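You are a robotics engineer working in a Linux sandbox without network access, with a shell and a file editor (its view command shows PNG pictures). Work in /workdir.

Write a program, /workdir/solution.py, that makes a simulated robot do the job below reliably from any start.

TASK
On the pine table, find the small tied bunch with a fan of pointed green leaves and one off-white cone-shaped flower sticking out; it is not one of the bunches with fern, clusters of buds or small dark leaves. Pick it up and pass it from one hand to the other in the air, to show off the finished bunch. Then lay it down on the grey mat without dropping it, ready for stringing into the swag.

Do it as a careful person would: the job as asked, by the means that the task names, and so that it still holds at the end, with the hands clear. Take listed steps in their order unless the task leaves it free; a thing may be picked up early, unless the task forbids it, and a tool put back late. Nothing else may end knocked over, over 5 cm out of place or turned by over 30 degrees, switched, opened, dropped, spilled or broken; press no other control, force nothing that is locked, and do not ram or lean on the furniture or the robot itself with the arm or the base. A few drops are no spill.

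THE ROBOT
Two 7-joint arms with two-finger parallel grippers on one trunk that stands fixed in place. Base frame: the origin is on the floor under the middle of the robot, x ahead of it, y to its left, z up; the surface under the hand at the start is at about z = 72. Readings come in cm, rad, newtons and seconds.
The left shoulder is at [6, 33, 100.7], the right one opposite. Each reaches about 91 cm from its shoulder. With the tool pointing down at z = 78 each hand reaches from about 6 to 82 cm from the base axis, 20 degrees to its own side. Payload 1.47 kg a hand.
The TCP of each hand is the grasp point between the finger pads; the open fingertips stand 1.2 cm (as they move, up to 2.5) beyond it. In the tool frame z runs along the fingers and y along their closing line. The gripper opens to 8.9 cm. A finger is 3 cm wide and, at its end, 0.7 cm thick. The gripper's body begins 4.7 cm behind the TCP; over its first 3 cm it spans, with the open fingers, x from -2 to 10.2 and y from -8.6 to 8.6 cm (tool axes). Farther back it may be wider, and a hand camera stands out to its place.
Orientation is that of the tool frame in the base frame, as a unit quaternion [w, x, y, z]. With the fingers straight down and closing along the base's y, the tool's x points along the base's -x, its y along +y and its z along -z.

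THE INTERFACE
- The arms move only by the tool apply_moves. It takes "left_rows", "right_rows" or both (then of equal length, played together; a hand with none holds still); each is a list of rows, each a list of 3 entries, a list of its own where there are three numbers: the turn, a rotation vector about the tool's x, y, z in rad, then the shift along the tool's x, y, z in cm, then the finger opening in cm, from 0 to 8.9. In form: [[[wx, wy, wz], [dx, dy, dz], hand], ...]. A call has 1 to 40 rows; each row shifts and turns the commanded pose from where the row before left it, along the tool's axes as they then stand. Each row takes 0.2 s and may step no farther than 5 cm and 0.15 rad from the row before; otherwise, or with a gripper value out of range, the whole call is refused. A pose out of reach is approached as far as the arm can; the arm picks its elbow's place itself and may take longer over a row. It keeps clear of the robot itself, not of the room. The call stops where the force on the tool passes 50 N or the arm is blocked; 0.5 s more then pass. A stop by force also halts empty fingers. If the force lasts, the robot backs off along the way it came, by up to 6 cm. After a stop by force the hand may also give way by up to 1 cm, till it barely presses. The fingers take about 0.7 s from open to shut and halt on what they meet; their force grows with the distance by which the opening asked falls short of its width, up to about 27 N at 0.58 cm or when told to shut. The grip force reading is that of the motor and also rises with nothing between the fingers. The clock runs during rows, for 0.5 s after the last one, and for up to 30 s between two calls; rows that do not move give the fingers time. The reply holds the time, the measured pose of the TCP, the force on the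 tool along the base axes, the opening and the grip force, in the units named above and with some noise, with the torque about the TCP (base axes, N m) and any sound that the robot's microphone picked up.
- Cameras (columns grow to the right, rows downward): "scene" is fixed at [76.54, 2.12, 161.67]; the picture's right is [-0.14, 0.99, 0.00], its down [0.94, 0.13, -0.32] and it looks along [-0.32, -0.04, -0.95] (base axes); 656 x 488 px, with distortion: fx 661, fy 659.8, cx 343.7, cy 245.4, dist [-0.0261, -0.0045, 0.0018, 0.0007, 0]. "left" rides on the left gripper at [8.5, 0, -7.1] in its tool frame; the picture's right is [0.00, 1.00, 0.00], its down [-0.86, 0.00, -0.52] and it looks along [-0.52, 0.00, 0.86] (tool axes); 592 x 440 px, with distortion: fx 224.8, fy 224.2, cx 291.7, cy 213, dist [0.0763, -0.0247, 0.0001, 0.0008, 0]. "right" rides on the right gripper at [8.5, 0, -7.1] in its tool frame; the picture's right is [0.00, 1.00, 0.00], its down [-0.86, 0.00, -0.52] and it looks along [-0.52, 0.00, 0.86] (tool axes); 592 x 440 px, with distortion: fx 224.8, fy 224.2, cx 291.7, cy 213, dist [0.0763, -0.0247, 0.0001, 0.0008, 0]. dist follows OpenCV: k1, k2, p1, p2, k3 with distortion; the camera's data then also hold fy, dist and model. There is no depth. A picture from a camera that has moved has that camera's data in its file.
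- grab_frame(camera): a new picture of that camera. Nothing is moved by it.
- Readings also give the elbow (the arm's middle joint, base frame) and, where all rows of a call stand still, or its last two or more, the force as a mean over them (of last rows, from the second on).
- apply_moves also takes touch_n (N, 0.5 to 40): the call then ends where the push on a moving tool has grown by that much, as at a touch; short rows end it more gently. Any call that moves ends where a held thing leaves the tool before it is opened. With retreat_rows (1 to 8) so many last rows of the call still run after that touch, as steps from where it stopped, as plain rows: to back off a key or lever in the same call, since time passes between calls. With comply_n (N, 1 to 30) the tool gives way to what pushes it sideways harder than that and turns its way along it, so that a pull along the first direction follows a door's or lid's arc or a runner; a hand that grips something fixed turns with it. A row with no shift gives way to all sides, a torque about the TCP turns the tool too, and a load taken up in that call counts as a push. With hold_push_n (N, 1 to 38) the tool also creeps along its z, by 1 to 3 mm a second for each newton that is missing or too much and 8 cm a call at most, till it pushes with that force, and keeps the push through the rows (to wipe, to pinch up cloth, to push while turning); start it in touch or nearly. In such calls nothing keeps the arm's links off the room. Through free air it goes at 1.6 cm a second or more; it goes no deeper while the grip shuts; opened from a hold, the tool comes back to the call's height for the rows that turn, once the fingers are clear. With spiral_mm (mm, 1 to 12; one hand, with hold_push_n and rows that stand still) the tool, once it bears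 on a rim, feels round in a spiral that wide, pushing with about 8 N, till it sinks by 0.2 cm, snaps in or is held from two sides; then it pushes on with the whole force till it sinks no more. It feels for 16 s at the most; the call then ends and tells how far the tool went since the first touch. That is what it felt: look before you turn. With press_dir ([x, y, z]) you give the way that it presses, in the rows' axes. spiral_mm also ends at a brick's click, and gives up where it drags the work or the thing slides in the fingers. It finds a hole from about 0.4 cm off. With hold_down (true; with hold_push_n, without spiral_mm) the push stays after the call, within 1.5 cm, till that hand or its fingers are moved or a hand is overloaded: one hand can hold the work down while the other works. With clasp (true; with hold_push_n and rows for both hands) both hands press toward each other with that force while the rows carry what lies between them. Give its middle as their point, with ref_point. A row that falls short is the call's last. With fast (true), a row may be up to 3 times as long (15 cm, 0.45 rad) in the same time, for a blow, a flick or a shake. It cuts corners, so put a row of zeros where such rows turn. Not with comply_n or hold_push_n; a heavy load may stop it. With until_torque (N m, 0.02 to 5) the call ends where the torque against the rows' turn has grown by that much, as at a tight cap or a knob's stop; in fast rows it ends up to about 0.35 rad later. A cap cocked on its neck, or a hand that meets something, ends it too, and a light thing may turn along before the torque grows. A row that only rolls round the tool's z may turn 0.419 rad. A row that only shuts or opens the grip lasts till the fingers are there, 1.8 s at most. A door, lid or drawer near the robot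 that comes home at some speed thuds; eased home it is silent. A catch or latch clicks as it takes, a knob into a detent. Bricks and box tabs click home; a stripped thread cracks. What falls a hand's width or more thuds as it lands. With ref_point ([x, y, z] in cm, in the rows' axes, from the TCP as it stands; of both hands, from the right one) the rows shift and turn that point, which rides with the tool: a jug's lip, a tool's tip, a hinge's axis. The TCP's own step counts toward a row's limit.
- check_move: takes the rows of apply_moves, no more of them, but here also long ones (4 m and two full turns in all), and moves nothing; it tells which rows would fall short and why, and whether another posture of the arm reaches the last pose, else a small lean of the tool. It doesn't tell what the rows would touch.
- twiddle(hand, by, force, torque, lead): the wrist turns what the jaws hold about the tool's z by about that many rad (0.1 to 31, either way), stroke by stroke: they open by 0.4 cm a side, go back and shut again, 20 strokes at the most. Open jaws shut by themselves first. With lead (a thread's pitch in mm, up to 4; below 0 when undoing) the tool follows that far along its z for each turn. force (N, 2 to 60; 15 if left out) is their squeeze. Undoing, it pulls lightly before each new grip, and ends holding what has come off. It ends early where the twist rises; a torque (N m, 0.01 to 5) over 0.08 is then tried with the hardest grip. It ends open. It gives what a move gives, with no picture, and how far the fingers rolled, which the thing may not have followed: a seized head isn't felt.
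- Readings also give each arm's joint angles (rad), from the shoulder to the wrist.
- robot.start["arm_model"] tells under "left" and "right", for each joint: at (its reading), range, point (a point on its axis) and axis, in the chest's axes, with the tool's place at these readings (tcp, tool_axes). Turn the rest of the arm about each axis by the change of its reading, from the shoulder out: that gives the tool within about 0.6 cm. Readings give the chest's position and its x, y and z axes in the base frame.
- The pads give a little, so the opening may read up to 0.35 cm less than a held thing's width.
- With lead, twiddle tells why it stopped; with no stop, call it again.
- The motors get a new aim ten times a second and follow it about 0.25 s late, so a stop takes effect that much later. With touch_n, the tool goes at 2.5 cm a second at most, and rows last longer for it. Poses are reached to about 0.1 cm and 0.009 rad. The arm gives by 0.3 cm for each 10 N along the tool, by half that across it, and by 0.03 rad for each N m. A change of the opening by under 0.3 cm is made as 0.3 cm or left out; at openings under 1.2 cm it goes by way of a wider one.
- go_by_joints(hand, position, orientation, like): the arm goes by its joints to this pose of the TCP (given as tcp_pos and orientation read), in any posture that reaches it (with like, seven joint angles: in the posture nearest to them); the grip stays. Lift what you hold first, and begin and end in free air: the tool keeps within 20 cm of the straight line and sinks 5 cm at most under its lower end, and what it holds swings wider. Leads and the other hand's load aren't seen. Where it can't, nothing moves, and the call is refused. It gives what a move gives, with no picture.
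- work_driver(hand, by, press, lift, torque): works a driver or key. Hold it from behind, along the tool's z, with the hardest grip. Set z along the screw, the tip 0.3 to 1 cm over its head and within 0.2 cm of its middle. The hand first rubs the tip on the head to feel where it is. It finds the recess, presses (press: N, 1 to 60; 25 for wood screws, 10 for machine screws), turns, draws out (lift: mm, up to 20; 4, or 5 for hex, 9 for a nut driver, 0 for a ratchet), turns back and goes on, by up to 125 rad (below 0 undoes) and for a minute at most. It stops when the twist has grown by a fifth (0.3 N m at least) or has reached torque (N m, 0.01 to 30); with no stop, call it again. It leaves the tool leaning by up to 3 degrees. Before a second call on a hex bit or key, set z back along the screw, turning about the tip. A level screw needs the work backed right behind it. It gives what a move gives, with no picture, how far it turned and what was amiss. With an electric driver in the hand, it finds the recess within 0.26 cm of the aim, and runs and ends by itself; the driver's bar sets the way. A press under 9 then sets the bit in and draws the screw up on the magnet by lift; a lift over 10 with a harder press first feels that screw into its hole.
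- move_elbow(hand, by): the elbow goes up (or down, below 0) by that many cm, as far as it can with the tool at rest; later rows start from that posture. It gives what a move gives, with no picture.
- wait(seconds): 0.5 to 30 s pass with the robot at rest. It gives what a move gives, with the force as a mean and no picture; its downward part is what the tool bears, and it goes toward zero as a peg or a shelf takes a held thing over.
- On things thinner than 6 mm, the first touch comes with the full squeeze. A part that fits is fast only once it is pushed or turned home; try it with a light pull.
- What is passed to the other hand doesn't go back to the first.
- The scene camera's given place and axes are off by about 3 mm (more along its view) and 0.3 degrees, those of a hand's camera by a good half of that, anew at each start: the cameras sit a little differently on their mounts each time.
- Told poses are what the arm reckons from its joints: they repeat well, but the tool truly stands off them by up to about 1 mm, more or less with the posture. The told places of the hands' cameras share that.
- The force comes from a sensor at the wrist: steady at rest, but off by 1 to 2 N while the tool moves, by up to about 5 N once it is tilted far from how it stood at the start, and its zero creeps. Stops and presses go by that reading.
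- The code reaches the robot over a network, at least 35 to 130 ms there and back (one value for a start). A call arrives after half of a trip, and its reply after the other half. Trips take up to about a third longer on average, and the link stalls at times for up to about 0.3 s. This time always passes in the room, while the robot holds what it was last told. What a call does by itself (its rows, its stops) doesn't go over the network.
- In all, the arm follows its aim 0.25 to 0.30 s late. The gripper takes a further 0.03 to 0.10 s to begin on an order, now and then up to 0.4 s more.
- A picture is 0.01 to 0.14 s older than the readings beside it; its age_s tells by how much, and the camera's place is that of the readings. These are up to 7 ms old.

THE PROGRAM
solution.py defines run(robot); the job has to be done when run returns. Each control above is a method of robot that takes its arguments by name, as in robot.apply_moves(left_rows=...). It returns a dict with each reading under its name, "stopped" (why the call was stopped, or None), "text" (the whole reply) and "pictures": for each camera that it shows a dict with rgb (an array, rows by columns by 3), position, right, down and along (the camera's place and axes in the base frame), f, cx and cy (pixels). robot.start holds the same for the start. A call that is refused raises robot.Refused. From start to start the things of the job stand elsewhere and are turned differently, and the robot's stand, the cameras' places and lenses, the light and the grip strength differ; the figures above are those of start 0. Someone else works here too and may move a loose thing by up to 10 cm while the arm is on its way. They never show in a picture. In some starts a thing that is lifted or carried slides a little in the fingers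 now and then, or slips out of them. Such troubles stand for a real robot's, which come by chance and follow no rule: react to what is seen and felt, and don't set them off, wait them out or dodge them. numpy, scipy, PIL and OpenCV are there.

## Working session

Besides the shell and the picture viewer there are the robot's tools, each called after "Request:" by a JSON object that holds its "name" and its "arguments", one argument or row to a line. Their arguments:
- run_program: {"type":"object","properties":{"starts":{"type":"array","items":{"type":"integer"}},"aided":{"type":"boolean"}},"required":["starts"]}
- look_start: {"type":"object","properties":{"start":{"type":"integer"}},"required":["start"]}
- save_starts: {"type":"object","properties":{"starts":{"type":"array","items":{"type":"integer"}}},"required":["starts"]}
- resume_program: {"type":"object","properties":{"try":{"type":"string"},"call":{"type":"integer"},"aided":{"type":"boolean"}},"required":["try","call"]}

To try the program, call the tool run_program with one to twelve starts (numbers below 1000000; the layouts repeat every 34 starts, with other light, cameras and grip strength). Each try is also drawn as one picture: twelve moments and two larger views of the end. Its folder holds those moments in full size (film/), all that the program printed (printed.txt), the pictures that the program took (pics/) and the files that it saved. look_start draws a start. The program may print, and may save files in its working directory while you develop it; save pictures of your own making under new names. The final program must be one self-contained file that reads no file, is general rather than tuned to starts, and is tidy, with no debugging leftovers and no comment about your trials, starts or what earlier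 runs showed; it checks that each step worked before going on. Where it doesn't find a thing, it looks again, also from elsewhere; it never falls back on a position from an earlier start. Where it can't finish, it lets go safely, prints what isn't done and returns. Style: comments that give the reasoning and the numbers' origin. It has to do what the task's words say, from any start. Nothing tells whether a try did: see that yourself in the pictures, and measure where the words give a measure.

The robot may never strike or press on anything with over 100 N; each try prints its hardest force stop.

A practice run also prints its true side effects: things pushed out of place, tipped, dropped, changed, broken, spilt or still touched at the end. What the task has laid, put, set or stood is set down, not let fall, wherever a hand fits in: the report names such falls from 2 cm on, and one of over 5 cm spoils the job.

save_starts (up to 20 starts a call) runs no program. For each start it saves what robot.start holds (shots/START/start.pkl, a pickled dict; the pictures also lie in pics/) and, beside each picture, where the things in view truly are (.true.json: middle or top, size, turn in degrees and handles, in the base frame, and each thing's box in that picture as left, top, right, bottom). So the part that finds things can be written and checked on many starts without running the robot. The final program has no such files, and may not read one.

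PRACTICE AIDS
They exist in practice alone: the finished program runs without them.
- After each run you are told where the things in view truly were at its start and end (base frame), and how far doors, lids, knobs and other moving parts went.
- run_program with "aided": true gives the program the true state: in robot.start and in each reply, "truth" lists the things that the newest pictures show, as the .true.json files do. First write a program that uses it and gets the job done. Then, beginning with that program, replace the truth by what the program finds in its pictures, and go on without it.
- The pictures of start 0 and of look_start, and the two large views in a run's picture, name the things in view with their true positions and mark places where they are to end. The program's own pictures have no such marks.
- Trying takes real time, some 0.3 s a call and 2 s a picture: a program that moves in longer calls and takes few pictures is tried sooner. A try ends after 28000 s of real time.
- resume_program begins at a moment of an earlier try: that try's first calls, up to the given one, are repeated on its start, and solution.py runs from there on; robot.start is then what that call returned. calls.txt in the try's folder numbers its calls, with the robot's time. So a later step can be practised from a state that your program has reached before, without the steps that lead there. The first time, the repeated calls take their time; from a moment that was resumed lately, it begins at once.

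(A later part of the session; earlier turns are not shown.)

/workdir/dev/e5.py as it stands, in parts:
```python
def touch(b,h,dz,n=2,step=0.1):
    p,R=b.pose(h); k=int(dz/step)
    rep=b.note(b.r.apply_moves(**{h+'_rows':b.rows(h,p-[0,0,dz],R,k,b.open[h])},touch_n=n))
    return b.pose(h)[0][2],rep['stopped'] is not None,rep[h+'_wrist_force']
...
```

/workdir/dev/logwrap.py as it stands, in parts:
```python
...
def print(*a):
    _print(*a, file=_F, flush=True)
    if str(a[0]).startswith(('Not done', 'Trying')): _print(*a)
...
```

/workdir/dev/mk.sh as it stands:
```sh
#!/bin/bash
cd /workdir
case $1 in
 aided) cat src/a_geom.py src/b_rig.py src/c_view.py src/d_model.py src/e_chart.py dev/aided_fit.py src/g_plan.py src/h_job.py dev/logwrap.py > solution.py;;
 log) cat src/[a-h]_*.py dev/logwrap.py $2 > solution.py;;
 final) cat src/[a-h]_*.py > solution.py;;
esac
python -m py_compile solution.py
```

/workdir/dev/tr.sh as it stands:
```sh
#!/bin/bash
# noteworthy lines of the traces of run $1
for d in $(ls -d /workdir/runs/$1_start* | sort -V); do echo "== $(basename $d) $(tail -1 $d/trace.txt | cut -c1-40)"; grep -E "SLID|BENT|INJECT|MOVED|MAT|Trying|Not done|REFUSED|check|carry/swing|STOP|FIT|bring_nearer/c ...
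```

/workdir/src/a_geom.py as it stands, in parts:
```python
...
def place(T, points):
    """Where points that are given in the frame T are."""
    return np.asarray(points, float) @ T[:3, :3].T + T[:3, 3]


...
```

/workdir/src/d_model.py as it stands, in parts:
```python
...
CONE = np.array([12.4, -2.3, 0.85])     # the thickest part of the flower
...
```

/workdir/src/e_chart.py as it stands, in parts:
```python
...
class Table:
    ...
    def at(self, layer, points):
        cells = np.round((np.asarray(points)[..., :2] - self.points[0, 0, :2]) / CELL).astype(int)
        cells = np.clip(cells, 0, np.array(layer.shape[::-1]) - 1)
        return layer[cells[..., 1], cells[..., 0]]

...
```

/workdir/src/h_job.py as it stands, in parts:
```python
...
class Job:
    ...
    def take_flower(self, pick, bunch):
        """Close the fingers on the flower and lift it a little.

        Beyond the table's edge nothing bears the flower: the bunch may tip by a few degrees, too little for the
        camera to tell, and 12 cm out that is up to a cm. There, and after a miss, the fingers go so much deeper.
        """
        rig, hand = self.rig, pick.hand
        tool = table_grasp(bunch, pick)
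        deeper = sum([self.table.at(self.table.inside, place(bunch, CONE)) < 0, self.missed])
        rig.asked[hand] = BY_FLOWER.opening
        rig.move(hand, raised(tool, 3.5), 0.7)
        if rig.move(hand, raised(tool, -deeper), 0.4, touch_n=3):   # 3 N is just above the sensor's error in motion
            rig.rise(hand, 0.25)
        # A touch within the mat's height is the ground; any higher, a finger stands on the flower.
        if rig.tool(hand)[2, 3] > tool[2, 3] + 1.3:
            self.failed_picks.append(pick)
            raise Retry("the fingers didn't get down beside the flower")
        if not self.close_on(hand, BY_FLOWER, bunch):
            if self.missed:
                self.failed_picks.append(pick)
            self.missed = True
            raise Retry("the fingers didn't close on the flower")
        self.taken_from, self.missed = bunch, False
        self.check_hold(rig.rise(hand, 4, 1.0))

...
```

```bash
cd /workdir; dev/tr.sh 025; for s in 22 362 7 21 2; do echo "--- $s"; grep -E "take_flower|fit_held|take_tie" runs/025_start$s/trace.txt | cut -c1-170; done
```

```text
== 025_start2 Done: the bunch was passed from hand to 
  8  17.3 r pick_up/take_flower/move           [ 50.73 -21.27  74.49] op 8.88/4.99 STOP the force on the tool changed by as much as was as
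== 025_start3 Done: the bunch was passed from hand to 
== 025_start4 Done: the bunch was passed from hand to 
 25  48.1 l pass_over/take_tie/close_on/grip   [62.27 15.12 84.54] op 2.25/2.60 SLID d[0.02 0.03 0.02] rpy[-0. -1. -2.]
== 025_start7 Done: the bunch was passed from hand to 
  8  19.8 r pick_up/take_flower/move           [ 21.73 -36.62  75.23] op 8.89/4.99 STOP the force on the tool changed by as much as was as
 13  28.1 r bring_nearer/carry                 [ 37.08 -36.65  80.14] op 8.89/2.52
 16  33.7 r bring_nearer/set_down/rise/move    [ 37.08 -36.61  75.77] op 8.89/2.44 SLID d[ 0.1   0.04 -0.01] rpy[0. 2. 0.]
 47  80.4 l pass_over/take_tie/close_on/grip   [ 45.88 -13.23  84.3 ] op 2.21/2.65 SLID d[ 0.    0.02 -0.17] rpy[-0. -3. -2.]
== 025_start17 Done: the bunch was passed from hand to 
== 025_start21 Done: the bunch was passed from hand to 
  8  19.2 r pick_up/take_flower/move           [ 79.37 -42.92  74.7 ] op 8.87/5.00 STOP the force on the tool changed by as much as was as
 13  26.4 r bring_nearer/carry                 [ 72.92 -30.3   79.58] op 8.87/2.69
     fit_held n=3 q=[0.67] tie [ 0.13  0.19 -0.3 ] cone [0.14 1.03 0.62] rot [-3. -4.  3.] FIT off
     fit_held n=3 q=[0.68] tie [ 0.14  0.31 -0.12] cone [-0.08 -0.03  1.26] rot [ 4. -7. -1.] FIT off
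== 025_start22 Done: the bunch was passed from hand to 
  9  18.8 r pick_up/take_flower/close_on/grip  [ 47.64 -25.7   74.47] op 8.88/1.99 MOVED d[-0.2  -0.9   0.36] rpy[-13.   9.   3.]
     fit_held n=3 q=[0.74] tie [-0.6   0.62 -0.03] cone [-0.69  0.22  0.22] rot [ 5. -2. -1.] FIT off
== 025_start362 Done: the bunch was passed from hand to 
  9  20.0 r pick_up/take_flower/close_on/grip  [ 47.79 -25.43  74.55] op 8.88/1.99 MOVED d[-0.23 -1.2   0.45] rpy[-14.  10.   3.]
--- 22
  7  14.0 r pick_up/take_flower/move           [ 47.7  -25.68  78.87] op 8.88/5.00
  8  17.4 r pick_up/take_flower/move           [ 47.66 -25.67  74.44] op 8.88/5.00
  9  18.8 r pick_up/take_flower/close_on/grip  [ 47.64 -25.7   74.47] op 8.88/1.99 MOVED d[-0.2  -0.9   0.36] rpy[-13.   9.   3.]
 10  20.6 r pick_up/take_flower/rise/move      [ 47.65 -25.67  78.42] op 8.88/1.95
     fit_held n=2 q=[0.87] tie [-0.2  -0.05 -0.19] cone [-0.19  0.06 -0.02] rot [ 1. -1.  1.]
     fit_held n=1 q=[0.82] tie [ 0.12 -0.27 -0.37] cone [ 0.15 -0.01 -0.23] rot [ 2. -1.  1.]
     fit_held n=3 q=[0.86] tie [-0.1  -0.06 -0.15] cone [-0.09 -0.04 -0.33] rot [1. 1. 0.]
 22  42.9 l pass_over/take_tie/move            [58.62  8.96 87.68] op 3.99/1.95
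 23  45.5 l pass_over/take_tie/move            [57.4   8.64 84.43] op 3.99/1.95
 24  47.3 l pass_over/take_tie/move            [57.09  7.34 84.4 ] op 3.99/1.95
 25  48.5 l pass_over/take_tie/close_on/grip   [57.07  7.37 84.38] op 2.21/1.95
     fit_held n=3 q=[0.71] tie [-0.4   0.45  0.06] cone [-0.45  0.27  0.29] rot [ 2. -1. -1.]
     fit_held n=3 q=[0.74] tie [-0.6   0.62 -0.03] cone [-0.69  0.22  0.22] rot [ 5. -2. -1.] FIT off
--- 362
  7  14.7 r pick_up/take_flower/move           [ 47.66 -25.55  78.9 ] op 8.88/4.99
  8  18.2 r pick_up/take_flower/move           [ 47.75 -25.38  74.46] op 8.88/4.99
  9  20.0 r pick_up/take_flower/close_on/grip  [ 47.79 -25.43  74.55] op 8.88/1.99 MOVED d[-0.23 -1.2   0.45] rpy[-14.  10.   3.]
 10  21.9 r pick_up/take_flower/rise/move      [ 47.83 -25.34  78.46] op 8.88/1.96
     fit_held n=2 q=[0.88] tie [ 0.06  0.05 -0.04] cone [0.05 0.09 0.19] rot [ 0. -1.  0.]
     fit_held n=2 q=[0.9] tie [-0.05  0.01 -0.09] cone [-0.03  0.19  0.07] rot [-0. -1.  1.]
     fit_held n=1 q=[0.83] tie [ 0.1   0.02 -0.05] cone [ 0.14  0.29 -0.01] rot [ 2. -0.  1.]
     fit_held n=3 q=[0.88] tie [ 0.01  0.02 -0.08] cone [0.03 0.18 0.01] rot [ 0. -0.  1.]
 31  55.5 l pass_over/take_tie/move            [58.99  8.55 87.76] op 4.00/1.96
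 32  58.3 l pass_over/take_tie/move            [58.58  7.83 84.22] op 4.00/1.96
 33  60.3 l pass_over/take_tie/move            [58.28  6.62 84.31] op 4.00/1.96
 34  61.8 l pass_over/take_tie/close_on/grip   [58.27  6.68 84.28] op 2.23/1.96
     fit_held n=3 q=[0.69] tie [-0.1  -0.03 -0.36] cone [-0.25 -0.13  0.85] rot [ 1. -6. -0.]
     fit_held n=3 q=[0.73] tie [-0.09  0.05 -0.59] cone [-0.27 -0.2   0.6 ] rot [ 2. -6. -1.]
--- 7
  7  16.6 r pick_up/take_flower/move           [ 21.67 -36.49  79.15] op 8.89/4.99
  8  19.8 r pick_up/take_flower/move           [ 21.73 -36.62  75.23] op 8.89/4.99 STOP the force on the tool changed by as much as was as
  9  20.7 r pick_up/take_flower/rise/move      [ 21.67 -36.59  75.46] op 8.89/4.99
 10  22.1 r pick_up/take_flower/close_on/grip  [ 21.64 -36.59  75.48] op 8.89/2.52
 11  23.9 r pick_up/take_flower/rise/move      [ 21.68 -36.56  79.42] op 8.89/2.52
 30  49.7 r pick_up/take_flower/move           [ 37.26 -35.81  78.5 ] op 8.89/4.97
 31  52.5 r pick_up/take_flower/move           [ 37.15 -35.87  75.03] op 8.89/4.97
 32  54.0 r pick_up/take_flower/close_on/grip  [ 37.18 -35.83  75.05] op 8.89/2.60
 33  55.8 r pick_up/take_flower/rise/move      [ 37.24 -35.8   79.06] op 8.89/2.60
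     fit_held n=2 q=[0.9] tie [ 0.1   0.37 -0.07] cone [ 0.07  0.16 -0.11] rot [-2.  0. -1.]
     fit_held n=1 q=[0.85] tie [ 0.31  0.19 -0.14] cone [ 0.3   0.12 -0.24] rot [ 0.  0. -0.]
     fit_held n=3 q=[0.88] tie [ 0.1   0.24 -0.04] cone [ 0.09  0.15 -0.13] rot [-1.  1. -0.]
 44  74.5 l pass_over/take_tie/move            [ 46.71 -11.3   87.78] op 4.03/2.65
 45  77.1 l pass_over/take_tie/move            [ 46.44 -11.98  84.3 ] op 4.03/2.60
 46  79.0 l pass_over/take_tie/move            [ 46.03 -13.2   84.4 ] op 4.03/2.65
 47  80.4 l pass_over/take_tie/close_on/grip   [ 45.88 -13.23  84.3 ] op 2.21/2.65 SLID d[ 0.    0.02 -0.17] rpy[-0. -3. -2.]
     fit_held n=3 q=[0.66] tie [ 0.22  0.05 -0.03] cone [ 0.1  -0.23  0.77] rot [ 0. -4. -1.]
     fit_held n=3 q=[0.78] tie [ 0.31 -0.06  0.03] cone [ 0.29 -0.3  -0.42] rot [-2.  2. -1.]
     fit_held n=3 q=[0.75] tie [ 0.16 -0.17 -0.17] cone [ 0.18 -0.22 -0.65] rot [-4.  3. -0.]
--- 21
  7  16.0 r pick_up/take_flower/move           [ 79.31 -42.98  78.66] op 8.87/5.00
  8  19.2 r pick_up/take_flower/move           [ 79.37 -42.92  74.7 ] op 8.87/5.00 STOP the force on the tool changed by as much as was as
  9  20.0 r pick_up/take_flower/rise/move      [ 79.38 -42.91  74.91] op 8.87/5.00
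 10  21.4 r pick_up/take_flower/close_on/grip  [ 79.37 -42.95  74.98] op 8.87/2.69
 11  23.2 r pick_up/take_flower/rise/move      [ 79.37 -42.99  78.93] op 8.87/2.69
 30  47.5 r pick_up/take_flower/move           [ 72.72 -31.21  78.51] op 8.87/5.00
 31  50.3 r pick_up/take_flower/move           [ 72.72 -31.19  75.02] op 8.87/5.00
 32  51.7 r pick_up/take_flower/close_on/grip  [ 72.72 -31.19  75.03] op 8.87/2.58
 33  53.5 r pick_up/take_flower/rise/move      [ 72.77 -31.23  79.01] op 8.87/2.58
     fit_held n=2 q=[0.89] tie [ 0.13 -0.03 -0.07] cone [ 0.14 -0.03 -0.24] rot [-0.  1. -0.]
     fit_held n=1 q=[0.83] tie [ 0.29 -0.08 -0.17] cone [ 0.31 -0.02 -0.31] rot [1. 0. 0.]
     fit_held n=3 q=[0.87] tie [ 0.1   0.   -0.06] cone [ 0.1  -0.06 -0.26] rot [ 0.  1. -0.]
 44  67.9 l pass_over/take_tie/move            [59.04  8.78 87.92] op 4.01/2.58
 45  70.3 l pass_over/take_tie/move            [58.63  8.12 84.51] op 4.01/2.58
 46  72.1 l pass_over/take_tie/move            [58.14  6.95 84.52] op 4.01/2.58
 47  73.5 l pass_over/take_tie/close_on/grip   [58.09  6.97 84.49] op 2.21/2.58
     fit_held n=3 q=[0.67] tie [ 0.13  0.19 -0.3 ] cone [0.14 1.03 0.62] rot [-3. -4.  3.] FIT off
     fit_held n=3 q=[0.75] tie [ 0.05  0.22 -0.04] cone [-0.03 -0.04  0.44] rot [ 4. -3. -1.]
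     fit_held n=3 q=[0.68] tie [ 0.14  0.31 -0.12] cone [-0.08 -0.03  1.26] rot [ 4. -7. -1.] FIT off
--- 2
  7  14.0 r pick_up/take_flower/move           [ 50.74 -21.29  78.53] op 8.88/4.99
  8  17.3 r pick_up/take_flower/move           [ 50.73 -21.27  74.49] op 8.88/4.99 STOP the force on the tool changed by as much as was as
  9  18.1 r pick_up/take_flower/rise/move      [ 50.73 -21.26  74.73] op 8.88/4.99
 10  19.5 r pick_up/take_flower/close_on/grip  [ 50.73 -21.27  74.72] op 8.88/2.59
 11  21.4 r pick_up/take_flower/rise/move      [ 50.66 -21.29  78.75] op 8.88/2.59
     fit_held n=2 q=[0.89] tie [-0.07 -0.14  0.27] cone [-0.05 -0.07  0.11] rot [1. 1. 0.]
     fit_held n=1 q=[0.83] tie [ 0.27 -0.27  0.1 ] cone [ 0.3  -0.09 -0.01] rot [2. 0. 1.]
     fit_held n=3 q=[0.87] tie [ 0.02 -0.14  0.28] cone [ 0.04 -0.1   0.02] rot [1. 1. 0.]
 23  43.9 l pass_over/take_tie/move            [58.37  8.23 87.84] op 4.03/2.59
 24  46.4 l pass_over/take_tie/move            [58.2   7.58 84.36] op 4.03/2.64
 25  48.2 l pass_over/take_tie/move            [57.88  6.36 84.42] op 4.03/2.64
 26  49.6 l pass_over/take_tie/close_on/grip   [57.84  6.39 84.39] op 2.21/2.59
     fit_held n=3 q=[0.71] tie [-0.23  0.    0.33] cone [-0.35 -0.37  0.86] rot [ 3. -3. -1.]
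     fit_held n=3 q=[0.76] tie [-0.26  0.02  0.39] cone [-0.33 -0.31  0.65] rot [ 7. -2. -1.]
```

```bash
cd /workdir; python - <<'E'
import glob,re,numpy as np
rows=[]
for f in sorted(glob.glob('runs/*/trace.txt')):
    last=None; 
    for l in open(f):
        m=re.search(r'fit_lying.*cone \[([^\]]*)\] rot \[([^\]]*)\]',l)
        if m: last=([float(x) for x in m.group(1).split()],m.group(2))
        m=re.search(r' ([lr]) \S*take_flower/close_on/grip\s+\[([^\]]*)\] op ([\d.]+)/([\d.]+)(.*)',l)
        if m and last:
            op=float(m.group(3) if m.group(1)=='l' else m.group(4))
            rows.append((last[0],last[1],op,m.group(2).split()[2],f.split('/')[1],m.group(5)[:60])); last=None
rows.sort(key=lambda r:r[0][0])
print(len(rows))
for r in rows:
    if r[0][0]>0.25 or r[2]<2.45 or r[0][0]<-0.25: print(r)
print(np.percentile([r[0][0] for r in rows],[0,10,50,90,100]))
E
```

```text
43
([-0.31, 0.17, 0.21], ' 0. -1.  0.', 2.59, '74.97', '021_start2', '')
([-0.26, 0.16, 0.21], ' 0. -1.  0.', 2.59, '74.72', '025_start2', '')
([0.27, -0.29, 0.18], ' 1. -1. -1.', 2.6, '75.', '020_start3412', '')
([0.27, -0.0, 0.1], ' 0. -1. -1.', 2.52, '75.48', '025_start7', '')
([0.28, 0.15, 0.11], ' 0. -1. -1.', 2.6, '75.05', '025_start7', '')
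([0.35, -0.15, 0.14], ' 0. -1. -1.', 2.58, '75.03', '025_start21', '')
([0.35, -0.32, 0.26], '-0. -2. -2.', 2.6, '74.01', '025_start4', '')
([0.36, -0.19, 0.24], '-0. -1. -1.', 2.6, '75.05', '020_start348', '')
([0.37, -0.24, 0.15], '-0. -1. -1.', 2.59, '74.01', '025_start17', '')
([0.42, -0.07, 0.23], '-0. -1. -1.', 2.59, '74.9', '021_start9', '')
([0.43, -0.37, -0.01], '-0.  0. -1.', 2.69, '75.26', '020_start348', '')
([0.44, -0.07, 0.29], '-0. -2. -2.', 2.64, '75.05', '020_start3404', '')
([0.44, -0.21, 0.58], ' 1. -3. -1.', 1.99, '74.55', '025_start362', ' MOVED d[-0.23 -1.2   0.45] rpy[-14.  10.   3.]')
([0.46, -0.02, 0.09], ' 1. -1. -0.', 2.59, '75.06', '021_start9', '')
([0.46, -0.23, 0.17], '-0. -1. -0.', 2.69, '74.98', '025_start21', '')
([0.47, -0.08, -0.01], ' 0. -1. -1.', 2.59, '75.09', '020_start356', '')
([0.47, -0.02, 0.61], ' 1. -3. -1.', 1.68, '75.45', '023_start22', ' MOVED d[-0.13 -0.39 -0.12] rpy[-9.  3.  3.]')
([0.49, -0.1, 0.67], ' 2. -3. -1.', 1.72, '75.34', '023_start22', ' MOVED d[-0.1  -0.29 -0.12] rpy[-7.  2.  3.]')
([0.5, -0.03, 0.62], ' 1. -3. -1.', 1.99, '74.47', '025_start22', ' MOVED d[-0.2  -0.9   0.36] rpy[-13.   9.   3.]')
([0.51, 0.11, 0.04], '-0. -0. -0.', 2.73, '75.57', '020_start688', '')
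([0.53, -0.13, 0.56], ' 1. -3. -2.', 0.0, '75.48', '023_start22', ' MOVED d[-0.05 -0.11  0.39] rpy[-2.  6.  1.]')
([0.56, -0.15, 0.24], '-0. -1. -1.', 2.62, '74.99', '020_start688', '')
([0.57, -0.05, 0.65], ' 2. -3. -2.', 0.0, '75.37', '023_start22', ' MOVED d[-0.06 -0.11  0.39] rpy[-1.  5.  1.]')
([0.58, -0.02, 0.37], ' 1. -2. -2.', 0.0, '75.45', '023_start22', ' MOVED d[0.11 0.05 0.41] rpy[-2.  7. -0.] STOP the held thin')
([0.58, 0.01, 0.55], ' 1. -3. -1.', 0.0, '75.5', '023_start22', ' MOVED d[ 0.07 -0.04  0.4 ] rpy[-1.  5.  0.]')
([0.6, -0.09, 0.66], ' 2. -3. -2.', 0.0, '75.36', '023_start22', ' MOVED d[ 0.03 -0.14  0.5 ] rpy[-1.  6.  1.]')
([0.61, 0.01, 0.06], ' 0. -0. -0.', 2.62, '74.97', '021_start9', '')
([0.62, -0.14, 0.61], ' 1. -3. -1.', 1.72, '75.39', '023_start22', ' MOVED d[-0.05 -0.3  -0.01] rpy[-5.  2.  3.]')
([0.63, -0.01, 0.0], ' 0. -0. -2.', 2.65, '75.04', '021_start11', '')
([0.67, 0.0, 0.81], ' 1. -4. -2.', 0.0, '75.41', '023_start22', ' MOVED d[0.12 0.14 0.42] rpy[-1.  5. -1.]')
([0.71, -0.2, 0.0], ' 0. -0. -1.', 2.59, '74.97', '021_start16', '')
([0.71, 0.11, 0.61], ' 2. -3. -1.', 0.0, '75.4', '023_start22', ' MOVED d[-0.   -0.24  0.49] rpy[0. 6. 1.]')
([0.72, -0.24, 0.32], '-0. -2. -3.', 2.6, '75.04', '020_start344', '')
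([0.72, -0.01, -0.02], ' 0. -0. -2.', 2.69, '75.53', '020_start698', '')
([0.86, -0.15, 0.37], ' 1. -1. -1.', 2.55, '75.29', '021_start1', ' MOVED d[0. 0. 0.] rpy[-3.  2. -1.]')
([0.87, -0.12, 0.01], ' 0. -0. -1.', 2.65, '74.94', '020_start691', '')
[-0.31  0.13  0.46  0.71  0.87]
```

```bash
cd /workdir; ls runs/025_start22/pics | grep png | head -20; python - <<'E'
from PIL import Image
import glob
fs=sorted(glob.glob('/workdir/runs/025_start22/pics/*_right.png'))[1:3]+sorted(glob.glob('/workdir/runs/025_start3/pics/*_right.png'))[1:3]
print(fs)
W=Image.new('RGB',(1200,1000))
for i,f in enumerate(fs):
    im=Image.open(f).crop((196,90,396,256)).resize((600,500),Image.LANCZOS); W.paste(im,((i%2)*600,(i//2)*500))
W.save('/workdir/view/e22.png')
E
```

```text
000_left.png
000_right.png
000_scene.png
005_right.png
008_right.png
022_left.png
024_left.png
027_left.png
039_scene.png
040_left.png
041_right.png
044_scene.png
045_left.png
046_right.png
060_scene.png
061_left.png
062_right.png
['/workdir/runs/025_start22/pics/005_right.png', '/workdir/runs/025_start22/pics/008_right.png', '/workdir/runs/025_start3/pics/021_right.png', '/workdir/runs/025_start3/pics/023_right.png']
```

```bash
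cd /workdir; python - <<'E'
p='src/h_job.py'; s=open(p).read()
s=s.replace('''        Beyond the table's edge nothing bears the flower: the bunch may tip by a few degrees, too little for the
        camera to tell, and 12 cm out that is up to a cm. There, and after a miss, the fingers go so much deeper.
''','''        Beyond the table's edge nothing bears the flower. The bunch may tip and its stalk bend by up to 8 degrees in
        all, which the camera hardly tells, and 12 cm out that makes 1.7 cm. So the fingers go that much deeper
        there, and deeper after a miss too; if there is ground under them after all, they stop at its touch.
''')
s=s.replace("deeper = sum([self.table.at(self.table.inside, place(bunch, CONE)) < 0, self.missed])",
 "deeper = 1.7 * (self.table.at(self.table.inside, place(bunch, CONE)) < 0) + 0.8 * self.missed")
open(p,'w').write(s)
E
dev/mk.sh log; awk 'length>120' src/*.py
```

```text
(no output)
```

Request:
{"name": "run_program", "arguments": {
  "starts": [22,702,19,4,6],
  "aided": true
}}

```text
start 22: the program ran to its end; ended at 75 s after 52 calls; force stops 0; side effects: none; picture: runs/026_start22/film.png
truly, at the start (base frame, cm): white hop bunch middle [61.2, -27.2, 72.6], turned -175.0 degrees; silicone glue mat middle [54.5, 19.1, 72.6], turned 135.0 degrees; white hop spray of the white hop bunch middle [52.2, -26.1, 72.6], turned to -2.4 degrees (shut 0.0, open 30.0); willow leaf spray of the white hop bunch middle [57.2, -22.8, 73.0], turned to -0.3 degrees (shut 0.0, open 30.0); main spray of the white hop bunch middle [58.0, -22.6, 72.6], turned to 2.0 degrees (shut 0.0, open 30.0); dark eucalyptus bunch middle [66.8, 25.0, 73.4], turned 135.0 degrees; dark eucalyptus spray of the dark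 eucalyptus bunch middle [70.1, 28.1, 73.6], turned to -2.0 degrees (shut 0.0, open 30.0); short piece of twine middle [51.2, -7.3, 72.1]; main spray of the dark eucalyptus bunch middle [72.3, 30.5, 72.9], turned to -0.0 degrees (shut 0.0, open 30.0); short fern sprig middle [67.2, -3.5, 72.2], turned 135.0 degrees; bead fern bunch middle [78.2, 16.3, 72.6], turned 135.0 degrees; white bud spray of the bead fern bunch middle [81.5, 21.0, 73.9], turned to -4.5 degrees (shut 0.0, open 30.0); bead fern spray of the bead fern bunch middle [83.9, 19.4, 73.1], turned to -3.1 degrees (shut 0.0, open 30.0); main spray of the bead fern bunch middle [86.0, 20.5, 72.6], turned to 1.1 degrees (shut 0.0, open 30.0); twine offcut middle [78.1, -6.7, 72.1]; wire nippers middle [84.0, -29.1, 72.5], turned 108.0 degrees
truly, at the end (base frame, cm): white hop bunch middle [54.4, 23.0, 73.4], turned -83.0 degrees; silicone glue mat middle [54.6, 19.0, 72.6], turned 135.0 degrees; main spray of the white hop bunch middle [50.0, 19.6, 73.0], turned to 0.4 degrees (shut 0.0, open 30.0); willow leaf spray of the white hop bunch middle [50.1, 18.9, 73.6], turned to 0.1 degrees (shut 0.0, open 30.0); white hop spray of the white hop bunch middle [53.4, 14.0, 73.7], turned to -1.0 degrees (shut 0.0, open 30.0); dark eucalyptus spray of the dark eucalyptus bunch middle [70.2, 28.0, 73.6], turned to -2.0 degrees (shut 0.0, open 30.0); dark eucalyptus bunch middle [66.9, 24.9, 73.4], turned 135.0 degrees; main spray of the dark eucalyptus bunch middle [72.3, 30.5, 72.9], turned to -0.0 degrees (shut 0.0, open 30.0)
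truly, parts that move: white hop spray of the white hop bunch turns from 0 (shut) to 30 (open) degrees: -2.4 at the start, -2.6 to 2.1 on the way, -1 at the end; willow leaf spray of the white hop bunch turns from 0 (shut) to 30 (open) degrees: -0.3 at the start, -2.4 to 0.1 on the way, 0.1 at the end; main spray of the white hop bunch turns from 0 (shut) to 30 (open) degrees: 2 at the start, -1.3 to 2 on the way, 0.4 at the end; dark eucalyptus spray of the dark eucalyptus bunch turns from 0 (shut) to 30 (open) degrees: -2 at the start, -2 to -2 on the way, -2 at the end; main spray of the dark eucalyptus bunch turns from 0 (shut) to 30 (open) degrees: -0 at the start, -0.1 to -0 on the way, -0 at the end; white bud spray of the bead fern bunch turns from 0 (shut) to 30 (open) degrees: -4.5 at the start, -4.5 to -4.5 on the way, -4.5 at the end; bead fern spray of the bead fern bunch turns from 0 (shut) to 30 (open) degrees: -3.1 at the start, -3.1 to -3.1 on the way, -3.1 at the end; main spray of the bead fern bunch turns from 0 (shut) to 30 (open) degrees: 1.1 at the start, 1.1 to 1.1 on the way, 1.1 at the end

start 702: the program ran to its end; ended at 99 s after 65 calls; force stops 0; side effects: none; picture: runs/026_start702/film.png
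truly, at the start (base frame, cm): white hop bunch middle [61.2, -27.2, 72.6], turned -175.0 degrees; silicone glue mat middle [54.5, 19.1, 72.6], turned 135.0 degrees; willow leaf spray of the white hop bunch middle [57.2, -22.8, 73.0], turned to -0.3 degrees (shut 0.0, open 30.0); main spray of the white hop bunch middle [58.0, -22.6, 72.6], turned to 2.0 degrees (shut 0.0, open 30.0); white hop spray of the white hop bunch middle [52.2, -26.1, 72.6], turned to -2.4 degrees (shut 0.0, open 30.0); short piece of twine middle [51.2, -7.3, 72.1]; short fern sprig middle [67.2, -3.5, 72.2], turned 135.0 degrees; wire nippers middle [84.0, -29.1, 72.5], turned 108.0 degrees; twine offcut middle [78.1, -6.7, 72.1]; dark eucalyptus bunch middle [66.8, 25.0, 73.4], turned 135.0 degrees; nippers handle middle [86.9, -29.1, 72.6], turned to -0.0 degrees (shut 0.0, open 10.0); dark eucalyptus spray of the dark eucalyptus bunch middle [70.1, 28.1, 73.6], turned to -2.0 degrees (shut 0.0, open 30.0); main spray of the dark eucalyptus bunch middle [72.3, 30.5, 72.9], turned to -0.0 degrees (shut 0.0, open 30.0)
truly, at the end (base frame, cm): white hop bunch middle [54.7, 23.6, 73.4], turned -83.0 degrees; silicone glue mat middle [54.6, 19.0, 72.6], turned 135.0 degrees; main spray of the white hop bunch middle [50.3, 20.2, 73.0], turned to 0.4 degrees (shut 0.0, open 30.0); willow leaf spray of the white hop bunch middle [50.4, 19.5, 73.6], turned to -0.0 degrees (shut 0.0, open 30.0); white hop spray of the white hop bunch middle [53.8, 14.6, 73.7], turned to -1.0 degrees (shut 0.0, open 30.0); dark eucalyptus spray of the dark eucalyptus bunch middle [70.2, 28.0, 73.6], turned to -2.0 degrees (shut 0.0, open 30.0); dark eucalyptus bunch middle [66.9, 24.9, 73.4], turned 135.0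 degrees; main spray of the dark eucalyptus bunch middle [72.3, 30.5, 72.9], turned to -0.0 degrees (shut 0.0, open 30.0)
truly, parts that move: willow leaf spray of the white hop bunch turns from 0 (shut) to 30 (open) degrees: -0.3 at the start, -2.3 to -0 on the way, -0 at the end; main spray of the white hop bunch turns from 0 (shut) to 30 (open) degrees: 2 at the start, -1.3 to 2 on the way, 0.4 at the end; white hop spray of the white hop bunch turns from 0 (shut) to 30 (open) degrees: -2.4 at the start, -2.8 to 2.1 on the way, -1 at the end; nippers handle turns from 0 (shut) to 10 (open) degrees: -0 at the start, -0 to -0 on the way, -0 at the end; dark eucalyptus spray of the dark eucalyptus bunch turns from 0 (shut) to 30 (open) degrees: -2 at the start, -2 to -2 on the way, -2 at the end; main spray of the dark eucalyptus bunch turns from 0 (shut) to 30 (open) degrees: -0 at the start, -0.1 to -0 on the way, -0 at the end; white bud spray of the bead fern bunch turns from 0 (shut) to 30 (open) degrees: -4.5 at the start, -4.5 to -4.5 on the way, -4.5 at the end; bead fern spray of the bead fern bunch turns from 0 (shut) to 30 (open) degrees: -3.1 at the start, -3.1 to -3.1 on the way, -3.1 at the end
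Trying again: the second hand missed the tie

start 19: the program ran to its end; ended at 76 s after 51 calls; force stops 0; side effects: none; picture: runs/026_start19/film.png
truly, at the start (base frame, cm): white hop bunch middle [55.5, -7.4, 72.5], turned -124.0 degrees; silicone glue mat middle [68.6, 12.0, 72.6], turned 135.0 degrees; short piece of twine middle [65.4, -14.3, 72.1]; white hop spray of the white hop bunch middle [48.9, -13.7, 73.0], turned to -1.6 degrees (shut 0.0, open 30.0); willow leaf spray of the white hop bunch middle [49.6, -7.7, 73.0], turned to 0.2 degrees (shut 0.0, open 30.0); main spray of the white hop bunch middle [49.9, -7.1, 72.4], turned to 0.8 degrees (shut 0.0, open 30.0); short fern sprig middle [81.3, -10.6, 72.2], turned 135.0 degrees; dark eucalyptus bunch middle [80.9, 17.9, 73.4], turned 135.0 degrees; dark eucalyptus spray of the dark eucalyptus bunch middle [84.3, 21.0, 73.6], turned to -2.0 degrees (shut 0.0, open 30.0); main spray of the dark eucalyptus bunch middle [86.4, 23.4, 72.9], turned to -0.0 degrees (shut 0.0, open 30.0)
truly, at the end (base frame, cm): white hop bunch middle [68.7, 16.2, 73.4], turned -82.0 degrees; silicone glue mat middle [68.8, 12.0, 72.6], turned 135.0 degrees; main spray of the white hop bunch middle [64.3, 12.8, 73.0], turned to 0.4 degrees (shut 0.0, open 30.0); willow leaf spray of the white hop bunch middle [64.5, 12.1, 73.6], turned to -0.1 degrees (shut 0.0, open 30.0); short piece of twine middle [65.4, -14.3, 72.1]
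truly, parts that move: white hop spray of the white hop bunch turns from 0 (shut) to 30 (open) degrees: -1.6 at the start, -2.5 to 2 on the way, -0.9 at the end; willow leaf spray of the white hop bunch turns from 0 (shut) to 30 (open) degrees: 0.2 at the start, -2.3 to 0.2 on the way, -0.1 at the end; main spray of the white hop bunch turns from 0 (shut) to 30 (open) degrees: 0.8 at the start, -1.3 to 0.9 on the way, 0.4 at the end; dark eucalyptus spray of the dark eucalyptus bunch turns from 0 (shut) to 30 (open) degrees: -2 at the start, -2 to -2 on the way, -2 at the end; main spray of the dark eucalyptus bunch turns from 0 (shut) to 30 (open) degrees: -0 at the start, -0 to -0 on the way, -0 at the end; white bud spray of the bead fern bunch turns from 0 (shut) to 30 (open) degrees: -4.5 at the start, -4.5 to -4.5 on the way, -4.5 at the end; bead fern spray of the bead fern bunch turns from 0 (shut) to 30 (open) degrees: -3.1 at the start, -3.1 to -3.1 on the way, -3.1 at the end; main spray of the bead fern bunch turns from 0 (shut) to 30 (open) degrees: 1.1 at the start, 1.1 to 1.1 on the way, 1.1 at the end

start 4: the program ran to its end; ended at 77 s after 52 calls; force stops 0; side effects: none; picture: runs/026_start4/film.png
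truly, at the start (base frame, cm): white hop bunch middle [70.6, -24.6, 72.5], turned -93.0 degrees; silicone glue mat middle [58.0, 22.6, 72.6], turned 135.0 degrees; short piece of twine middle [54.7, -3.7, 72.1]; dark eucalyptus bunch middle [70.3, 28.5, 73.4], turned 135.0 degrees; willow leaf spray of the white hop bunch middle [65.6, -27.9, 72.9], turned to -0.6 degrees (shut 0.0, open 30.0); dark eucalyptus spray of the dark eucalyptus bunch middle [73.7, 31.6, 73.6], turned to -2.0 degrees (shut 0.0, open 30.0); main spray of the white hop bunch middle [65.6, -27.1, 72.5], turned to 1.4 degrees (shut 0.0, open 30.0); short fern sprig middle [70.7, 0.0, 72.2], turned 135.0 degrees; white hop spray of the white hop bunch middle [68.1, -33.3, 73.0], turned to -1.0 degrees (shut 0.0, open 30.0); main spray of the dark eucalyptus bunch middle [75.8, 34.0, 72.9], turned to -0.0 degrees (shut 0.0, open 30.0); bead fern bunch middle [81.7, 19.8, 72.6], turned 135.0 degrees; white bud spray of the bead fern bunch middle [85.0, 24.6, 73.9], turned to -4.5 degrees (shut 0.0, open 30.0); bead fern spray of the bead fern bunch middle [87.4, 23.0, 73.1], turned to -3.1 degrees (shut 0.0, open 30.0); twine offcut middle [81.6, -3.1, 72.1]; main spray of the bead fern bunch middle [89.5, 24.1, 72.6], turned to 1.1 degrees (shut 0.0, open 30.0)
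truly, at the end (base frame, cm): white hop bunch middle [58.4, 26.5, 73.4], turned -83.0 degrees; silicone glue mat middle [58.1, 22.6, 72.6], turned 135.0 degrees; willow leaf spray of the white hop bunch middle [54.1, 22.4, 73.6], turned to 0.1 degrees (shut 0.0, open 30.0); main spray of the white hop bunch middle [53.9, 23.2, 73.0], turned to 0.4 degrees (shut 0.0, open 30.0); white hop spray of the white hop bunch middle [57.5, 17.5, 73.7], turned to -1.0 degrees (shut 0.0, open 30.0); dark eucalyptus bunch middle [70.4, 28.4, 73.4], turned 135.0 degrees; dark eucalyptus spray of the dark eucalyptus bunch middle [73.7, 31.6, 73.6], turned to -2.0 degrees (shut 0.0, open 30.0)
truly, parts that move: willow leaf spray of the white hop bunch turns from 0 (shut) to 30 (open) degrees: -0.6 at the start, -2.3 to 0.1 on the way, 0.1 at the end; dark eucalyptus spray of the dark eucalyptus bunch turns from 0 (shut) to 30 (open) degrees: -2 at the start, -2 to -2 on the way, -2 at the end; main spray of the white hop bunch turns from 0 (shut) to 30 (open) degrees: 1.4 at the start, -1.3 to 1.4 on the way, 0.4 at the end; white hop spray of the white hop bunch turns from 0 (shut) to 30 (open) degrees: -1 at the start, -2.5 to 2 on the way, -1 at the end; main spray of the dark eucalyptus bunch turns from 0 (shut) to 30 (open) degrees: -0 at the start, -0.1 to -0 on the way, -0 at the end; white bud spray of the bead fern bunch turns from 0 (shut) to 30 (open) degrees: -4.5 at the start, -4.5 to -4.5 on the way, -4.5 at the end; bead fern spray of the bead fern bunch turns from 0 (shut) to 30 (open) degrees: -3.1 at the start, -3.1 to -3.1 on the way, -3.1 at the end; main spray of the bead fern bunch turns from 0 (shut) to 30 (open) degrees: 1.1 at the start, 1.1 to 1.1 on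 the way, 1.1 at the end

start 6: the program ran to its end; ended at 71 s after 52 calls; force stops 0; side effects: none; picture: runs/026_start6/film.png
truly, at the start (base frame, cm): white hop bunch middle [50.5, -6.4, 72.5], turned -83.0 degrees; silicone glue mat middle [61.6, 12.0, 72.6], turned 135.0 degrees; white hop spray of the white hop bunch middle [49.7, -15.5, 73.1], turned to -0.9 degrees (shut 0.0, open 30.0); short piece of twine middle [58.3, -14.3, 72.1]; willow leaf spray of the white hop bunch middle [46.2, -10.5, 72.9], turned to -0.5 degrees (shut 0.0, open 30.0); main spray of the white hop bunch middle [46.1, -9.8, 72.4], turned to 1.2 degrees (shut 0.0, open 30.0); short fern sprig middle [74.3, -10.6, 72.2], turned 135.0 degrees; dark eucalyptus bunch middle [73.9, 17.9, 73.4], turned 135.0 degrees; dark eucalyptus spray of the dark eucalyptus bunch middle [77.2, 21.0, 73.6], turned to -2.0 degrees (shut 0.0, open 30.0); main spray of the dark eucalyptus bunch middle [79.3, 23.4, 72.9], turned to -0.0 degrees (shut 0.0, open 30.0); twine offcut middle [85.1, -13.7, 72.1]
truly, at the end (base frame, cm): white hop bunch middle [61.9, 16.0, 73.4], turned -85.0 degrees; silicone glue mat middle [61.7, 12.0, 72.6], turned 135.0 degrees
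truly, parts that move: white hop spray of the white hop bunch turns from 0 (shut) to 30 (open) degrees: -0.9 at the start, -2.5 to 2.9 on the way, -1 at the end; willow leaf spray of the white hop bunch turns from 0 (shut) to 30 (open) degrees: -0.5 at the start, -2.3 to 0.1 on the way, 0.1 at the end; main spray of the white hop bunch turns from 0 (shut) to 30 (open) degrees: 1.2 at the start, -1.3 to 1.2 on the way, 0.4 at the end; dark eucalyptus spray of the dark eucalyptus bunch turns from 0 (shut) to 30 (open) degrees: -2 at the start, -2 to -2 on the way, -2 at the end; main spray of the dark eucalyptus bunch turns from 0 (shut) to 30 (open) degrees: -0 at the start, -0.1 to -0 on the way, -0 at the end; white bud spray of the bead fern bunch turns from 0 (shut) to 30 (open) degrees: -4.5 at the start, -4.5 to -4.5 on the way, -4.5 at the end; bead fern spray of the bead fern bunch turns from 0 (shut) to 30 (open) degrees: -3.1 at the start, -3.1 to -3.1 on the way, -3.1 at the end; main spray of the bead fern bunch turns from 0 (shut) to 30 (open) degrees: 1.1 at the start, 1.1 to 1.1 on the way, 1.1 at the end
```

```bash
cd /workdir; dev/tr.sh 026; for s in 22 19 4 6; do echo "--- $s"; grep -E "take_flower/close_on|fit_held" runs/026_start$s/trace.txt | head -4 | cut -c1-170; done; echo; sed -n 1,62p runs/026_start702/trace.txt | cut -c1-190
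```

```text
== 026_start4 Done: the bunch was passed from hand to 
 25  48.6 l pass_over/take_tie/close_on/grip   [62.3  15.2  84.67] op 2.21/2.60 SLID d[ 0.02  0.12 -0.09] rpy[ 0. -1. -2.]
== 026_start6 Done: the bunch was passed from hand to 
  8  20.5 r pick_up/take_flower/move           [ 49.57 -19.37  74.53] op 8.88/5.00 STOP the force on the tool changed by as much as was as
     fit_held n=3 q=[0.7] tie [-0.06  0.55  0.14] cone [-0.12  0.62  0.91] rot [ 1. -4.  0.] FIT off
== 026_start19 Done: the bunch was passed from hand to 
== 026_start22 Done: the bunch was passed from hand to 
 12  30.1 r pass_over/carry                    [60.32 -7.86 85.41] op 8.88/2.35 SLID d[-0.07 -0.58 -0.68] rpy[-6. -2.  2.]
     fit_held n=3 q=[0.76] tie [-0.67  0.71 -0.48] cone [-0.81  0.25  0.16] rot [ 6. -4. -2.] FIT off
== 026_start702 Done: the bunch was passed from hand to 
 22  44.1 l pass_over/take_tie/move            [59.02  9.11 87.83] op 4.00/2.37 SLID d[ 0.17 -0.71 -0.99] rpy[-5. -4.  3.]
 25  49.8 l pass_over/take_tie/close_on/grip   [58.16  7.47 84.41] op 0.00/2.16 SLID d[ 0.16 -0.02 -1.31] rpy[-14.  -5.  -1.]
Trying again: the second hand missed the tie
     fit_held n=3 q=[0.68] tie [-0.2  -0.06  0.06] cone [-0.3  -0.06  1.03] rot [-2. -4. -0.] FIT off
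--- 22
  9  19.6 r pick_up/take_flower/close_on/grip  [ 47.64 -25.76  73.67] op 8.88/2.48
     fit_held n=2 q=[0.89] tie [-0.29 -0.1  -0.13] cone [-0.27  0.15  0.12] rot [ 1. -1.  1.]
     fit_held n=1 q=[0.84] tie [-0.04 -0.17 -0.13] cone [ 0.01  0.12 -0.15] rot [ 2. -0.  1.]
     fit_held n=3 q=[0.88] tie [-0.13 -0.08 -0.13] cone [-0.11 -0.   -0.21] rot [1. 0. 0.]
--- 19
  9  24.4 r pick_up/take_flower/close_on/grip  [ 46.34 -16.63  73.3 ] op 8.87/2.60
     fit_held n=2 q=[0.89] tie [ 0.06  0.   -0.42] cone [ 0.05 -0.07 -0.4 ] rot [ 0. -0. -0.]
     fit_held n=1 q=[0.82] tie [ 0.37 -0.25 -0.35] cone [ 0.42 -0.01 -0.66] rot [3. 1. 1.]
     fit_held n=3 q=[0.86] tie [ 0.11 -0.04 -0.2 ] cone [ 0.13 -0.04 -0.56] rot [2. 1. 0.]
--- 4
  9  22.3 r pick_up/take_flower/close_on/grip  [ 67.08 -37.54  73.29] op 8.88/2.56
     fit_held n=2 q=[0.89] tie [-0.03  0.19  0.02] cone [-0.06 -0.02 -0.07] rot [-1.  1. -1.]
     fit_held n=1 q=[0.84] tie [ 0.28  0.01 -0.07] cone [ 0.29 -0.05 -0.35] rot [ 1.  1. -0.]
     fit_held n=3 q=[0.88] tie [-0.01  0.17  0.11] cone [-0.02  0.02 -0.21] rot [ 0.  1. -1.]
--- 6
 10  22.7 r pick_up/take_flower/close_on/grip  [ 49.57 -19.36  74.76] op 8.88/2.60
     fit_held n=2 q=[0.89] tie [-0.12  0.11 -0.  ] cone [-0.12  0.06 -0.06] rot [-0.  0. -0.]
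     fit_held n=1 q=[0.83] tie [ 0.26 -0.15 -0.09] cone [ 0.29  0.07 -0.04] rot [ 2. -1.  1.]
     fit_held n=3 q=[0.87] tie [-0.14  0.09  0.24] cone [-0.11  0.16  0.07] rot [1. 1. 0.]

     find_bunch n=3 q=[0.8, 0.67] tie [ 0.11 -0.06 -0.08] cone [ 0.04 -0.02  0.66] rot [ 1. -3.  0.]
  1   7.3 l pick_up/stand_aside/travel/swing   [ 42.68  42.86 103.67] op 8.88/8.88
  2   8.4 r pick_up/grip                       [ 56.1  -26.11  97.56] op 8.88/8.88
  3  10.8 r pick_up/travel/swing               [ 48.15 -25.69  87.35] op 8.88/8.88
     fit_lying n=1 q=[0.85] tie [0.39 0.1  0.02] cone [ 0.29 -0.17  0.64] rot [ 1. -3. -1.]
  5  12.6 r pick_up/move                       [ 47.84 -25.52  80.48] op 8.88/8.88
     fit_lying n=1 q=[0.85] tie [0.57 0.02 0.08] cone [ 0.48 -0.2   0.63] rot [ 1. -3. -1.]
  7  14.4 r pick_up/take_flower/move           [ 47.68 -25.52  78.87] op 8.88/4.99
  8  18.1 r pick_up/take_flower/move           [ 47.62 -25.37  73.7 ] op 8.88/4.99
  9  19.4 r pick_up/take_flower/close_on/grip  [ 47.63 -25.37  73.71] op 8.88/2.48
 10  21.2 r pick_up/take_flower/rise/move      [ 47.62 -25.45  77.68] op 8.88/2.48
 12  30.0 r pass_over/carry                    [59.93 -7.97 85.54] op 8.88/2.48
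 13  31.6 r pass_over/carry                    [57.65 -6.97 85.35] op 8.88/2.48
 14  32.7 l pass_over/sight_tie/grip           [ 42.69  42.86 103.7 ] op 8.88/2.48
 15  35.3 l pass_over/sight_tie/travel/swing   [60.73 13.2  97.73] op 8.88/2.48
 16  37.9 l pass_over/sight_tie/move           [63.71  4.5  95.37] op 8.88/2.48
 18  40.1 l pass_over/sight_tie/move           [52.63  9.12 95.41] op 8.88/2.48
     fit_held n=2 q=[0.89] tie [-0.26  0.04  0.39] cone [-0.23  0.23  0.39] rot [ 0. -0.  1.]
 20  41.9 l pass_over/sight_tie/move           [58.62  8.3  89.35] op 8.88/2.48
     fit_held n=1 q=[0.84] tie [0.   0.01 0.35] cone [0.04 0.19 0.25] rot [2. 0. 1.]
     fit_held n=3 q=[0.88] tie [-0.15  0.09  0.42] cone [-0.14  0.11  0.24] rot [1. 1. 0.]
 22  44.1 l pass_over/take_tie/move            [59.02  9.11 87.83] op 4.00/2.37 SLID d[ 0.17 -0.71 -0.99] rpy[-5. -4.  3.]
 23  46.5 l pass_over/take_tie/move            [58.68  8.64 84.42] op 4.00/2.37
 24  48.4 l pass_over/take_tie/move            [58.16  7.46 84.42] op 4.00/2.37
 25  49.8 l pass_over/take_tie/close_on/grip   [58.16  7.47 84.41] op 0.00/2.16 SLID d[ 0.16 -0.02 -1.31] rpy[-14.  -5.  -1.]
 26  51.2 l pass_over/take_tie/close_on/grip   [58.17  7.47 84.41] op 4.00/2.16
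Trying again: the second hand missed the tie
 27  53.1 l pass_over/take_tie/move            [58.78  8.38 90.39] op 4.00/2.16
 28  54.6 l pass_over/sight_tie/grip           [58.77  8.36 90.37] op 8.88/2.16
 29  56.4 l pass_over/sight_tie/move           [63.53  4.92 95.29] op 8.88/2.16
 31  58.6 l pass_over/sight_tie/move           [52.74 10.02 95.78] op 8.88/2.16
     fit_held n=2 q=[0.87] tie [-0.23 -0.21  0.53] cone [-0.19 -0.12  0.16] rot [0. 2. 0.]
 33  60.6 l pass_over/sight_tie/move           [59.34  8.94 86.51] op 8.88/2.16
     fit_held n=1 q=[0.86] tie [-0.08  0.    0.38] cone [-0.07 -0.05  0.07] rot [ 1.  1. -0.]
     fit_held n=3 q=[0.86] tie [-0.09 -0.16  0.17] cone [-0.08 -0.15  0.08] rot [-1.  0. -0.]
 35  62.9 l pass_over/take_tie/move            [58.98  9.67 84.67] op 3.96/2.16
 36  65.3 l pass_over/take_tie/move            [57.73  8.42 81.74] op 3.96/2.16
 37  67.2 l pass_over/take_tie/move            [57.34  7.23 81.71] op 3.96/2.16
 38  68.4 l pass_over/take_tie/close_on/grip   [57.35  7.23 81.72] op 2.23/2.12
 39  69.6 r pass_over/grip                     [57.65 -6.99 85.34] op 2.21/3.40
 40  71.1 r pass_over/grip                     [57.65 -6.99 85.34] op 2.21/5.47
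 41  72.9 r pass_over/move                     [ 57.43 -10.51  88.89] op 2.21/5.47
 42  74.6 r pass_over/move                     [ 58.3  -16.44  93.21] op 2.21/5.47
 43  77.0 r lay_down/stand_aside/travel/swing  [ 42.7  -42.87 103.66] op 2.21/5.47
     fit_held n=3 q=[0.68] tie [-0.2  -0.06  0.06] cone [-0.3  -0.06  1.03] rot [-2. -4. -0.] FIT off
 48  81.6 l lay_down/carry                     [54.66 24.01 78.85] op 2.21/5.47
     fit_held n=3 q=[0.77] tie [-0.09  0.14  0.35] cone [-0.13 -0.08  0.48] rot [ 3. -1. -1.]
 53  84.7 l lay_down/carry                     [54.66 24.25 78.51] op 2.21/5.47
 54  85.7 l lay_down/set_down/rise/move        [54.65 24.23 76.82] op 2.21/5.47
 55  88.3 l lay_down/set_down/move             [54.66 24.25 75.52] op 2.21/5.47 STOP the force on the tool changed by as much as was as
 56  89.1 l lay_down/set_down/rise/move        [54.67 24.25 75.76] op 2.21/5.47
 57  90.6 l lay_down/set_down/move             [54.68 24.26 75.52] op 2.21/5.47 STOP the force on the tool changed by as much as was as
 58  91.5 l lay_down/set_down/rise/move        [54.66 24.23 75.77] op 2.21/5.47
 59  92.7 l lay_down/set_down/grip             [54.66 24.23 75.8 ] op 3.36/5.47
 60  94.7 l lay_down/set_down/withdraw/rise/move [54.66 24.26 78.8 ] op 3.36/5.47
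 61  96.4 l lay_down/set_down/withdraw/rise/move [54.62 24.25 87.84] op 8.83/5.47
 62  98.2 l lay_down/stand_aside/travel/swing  [ 42.7   42.88 103.69] op 8.83/5.47
     find_bunch n=3 q=[0.81, 0.66] tie [ 0.04 -0.06 -0.27] cone [-0.01 -0.24  0.08] rot [-2. -1. -1.]
Done: the bunch was passed from hand to hand and lies on the mat.
```

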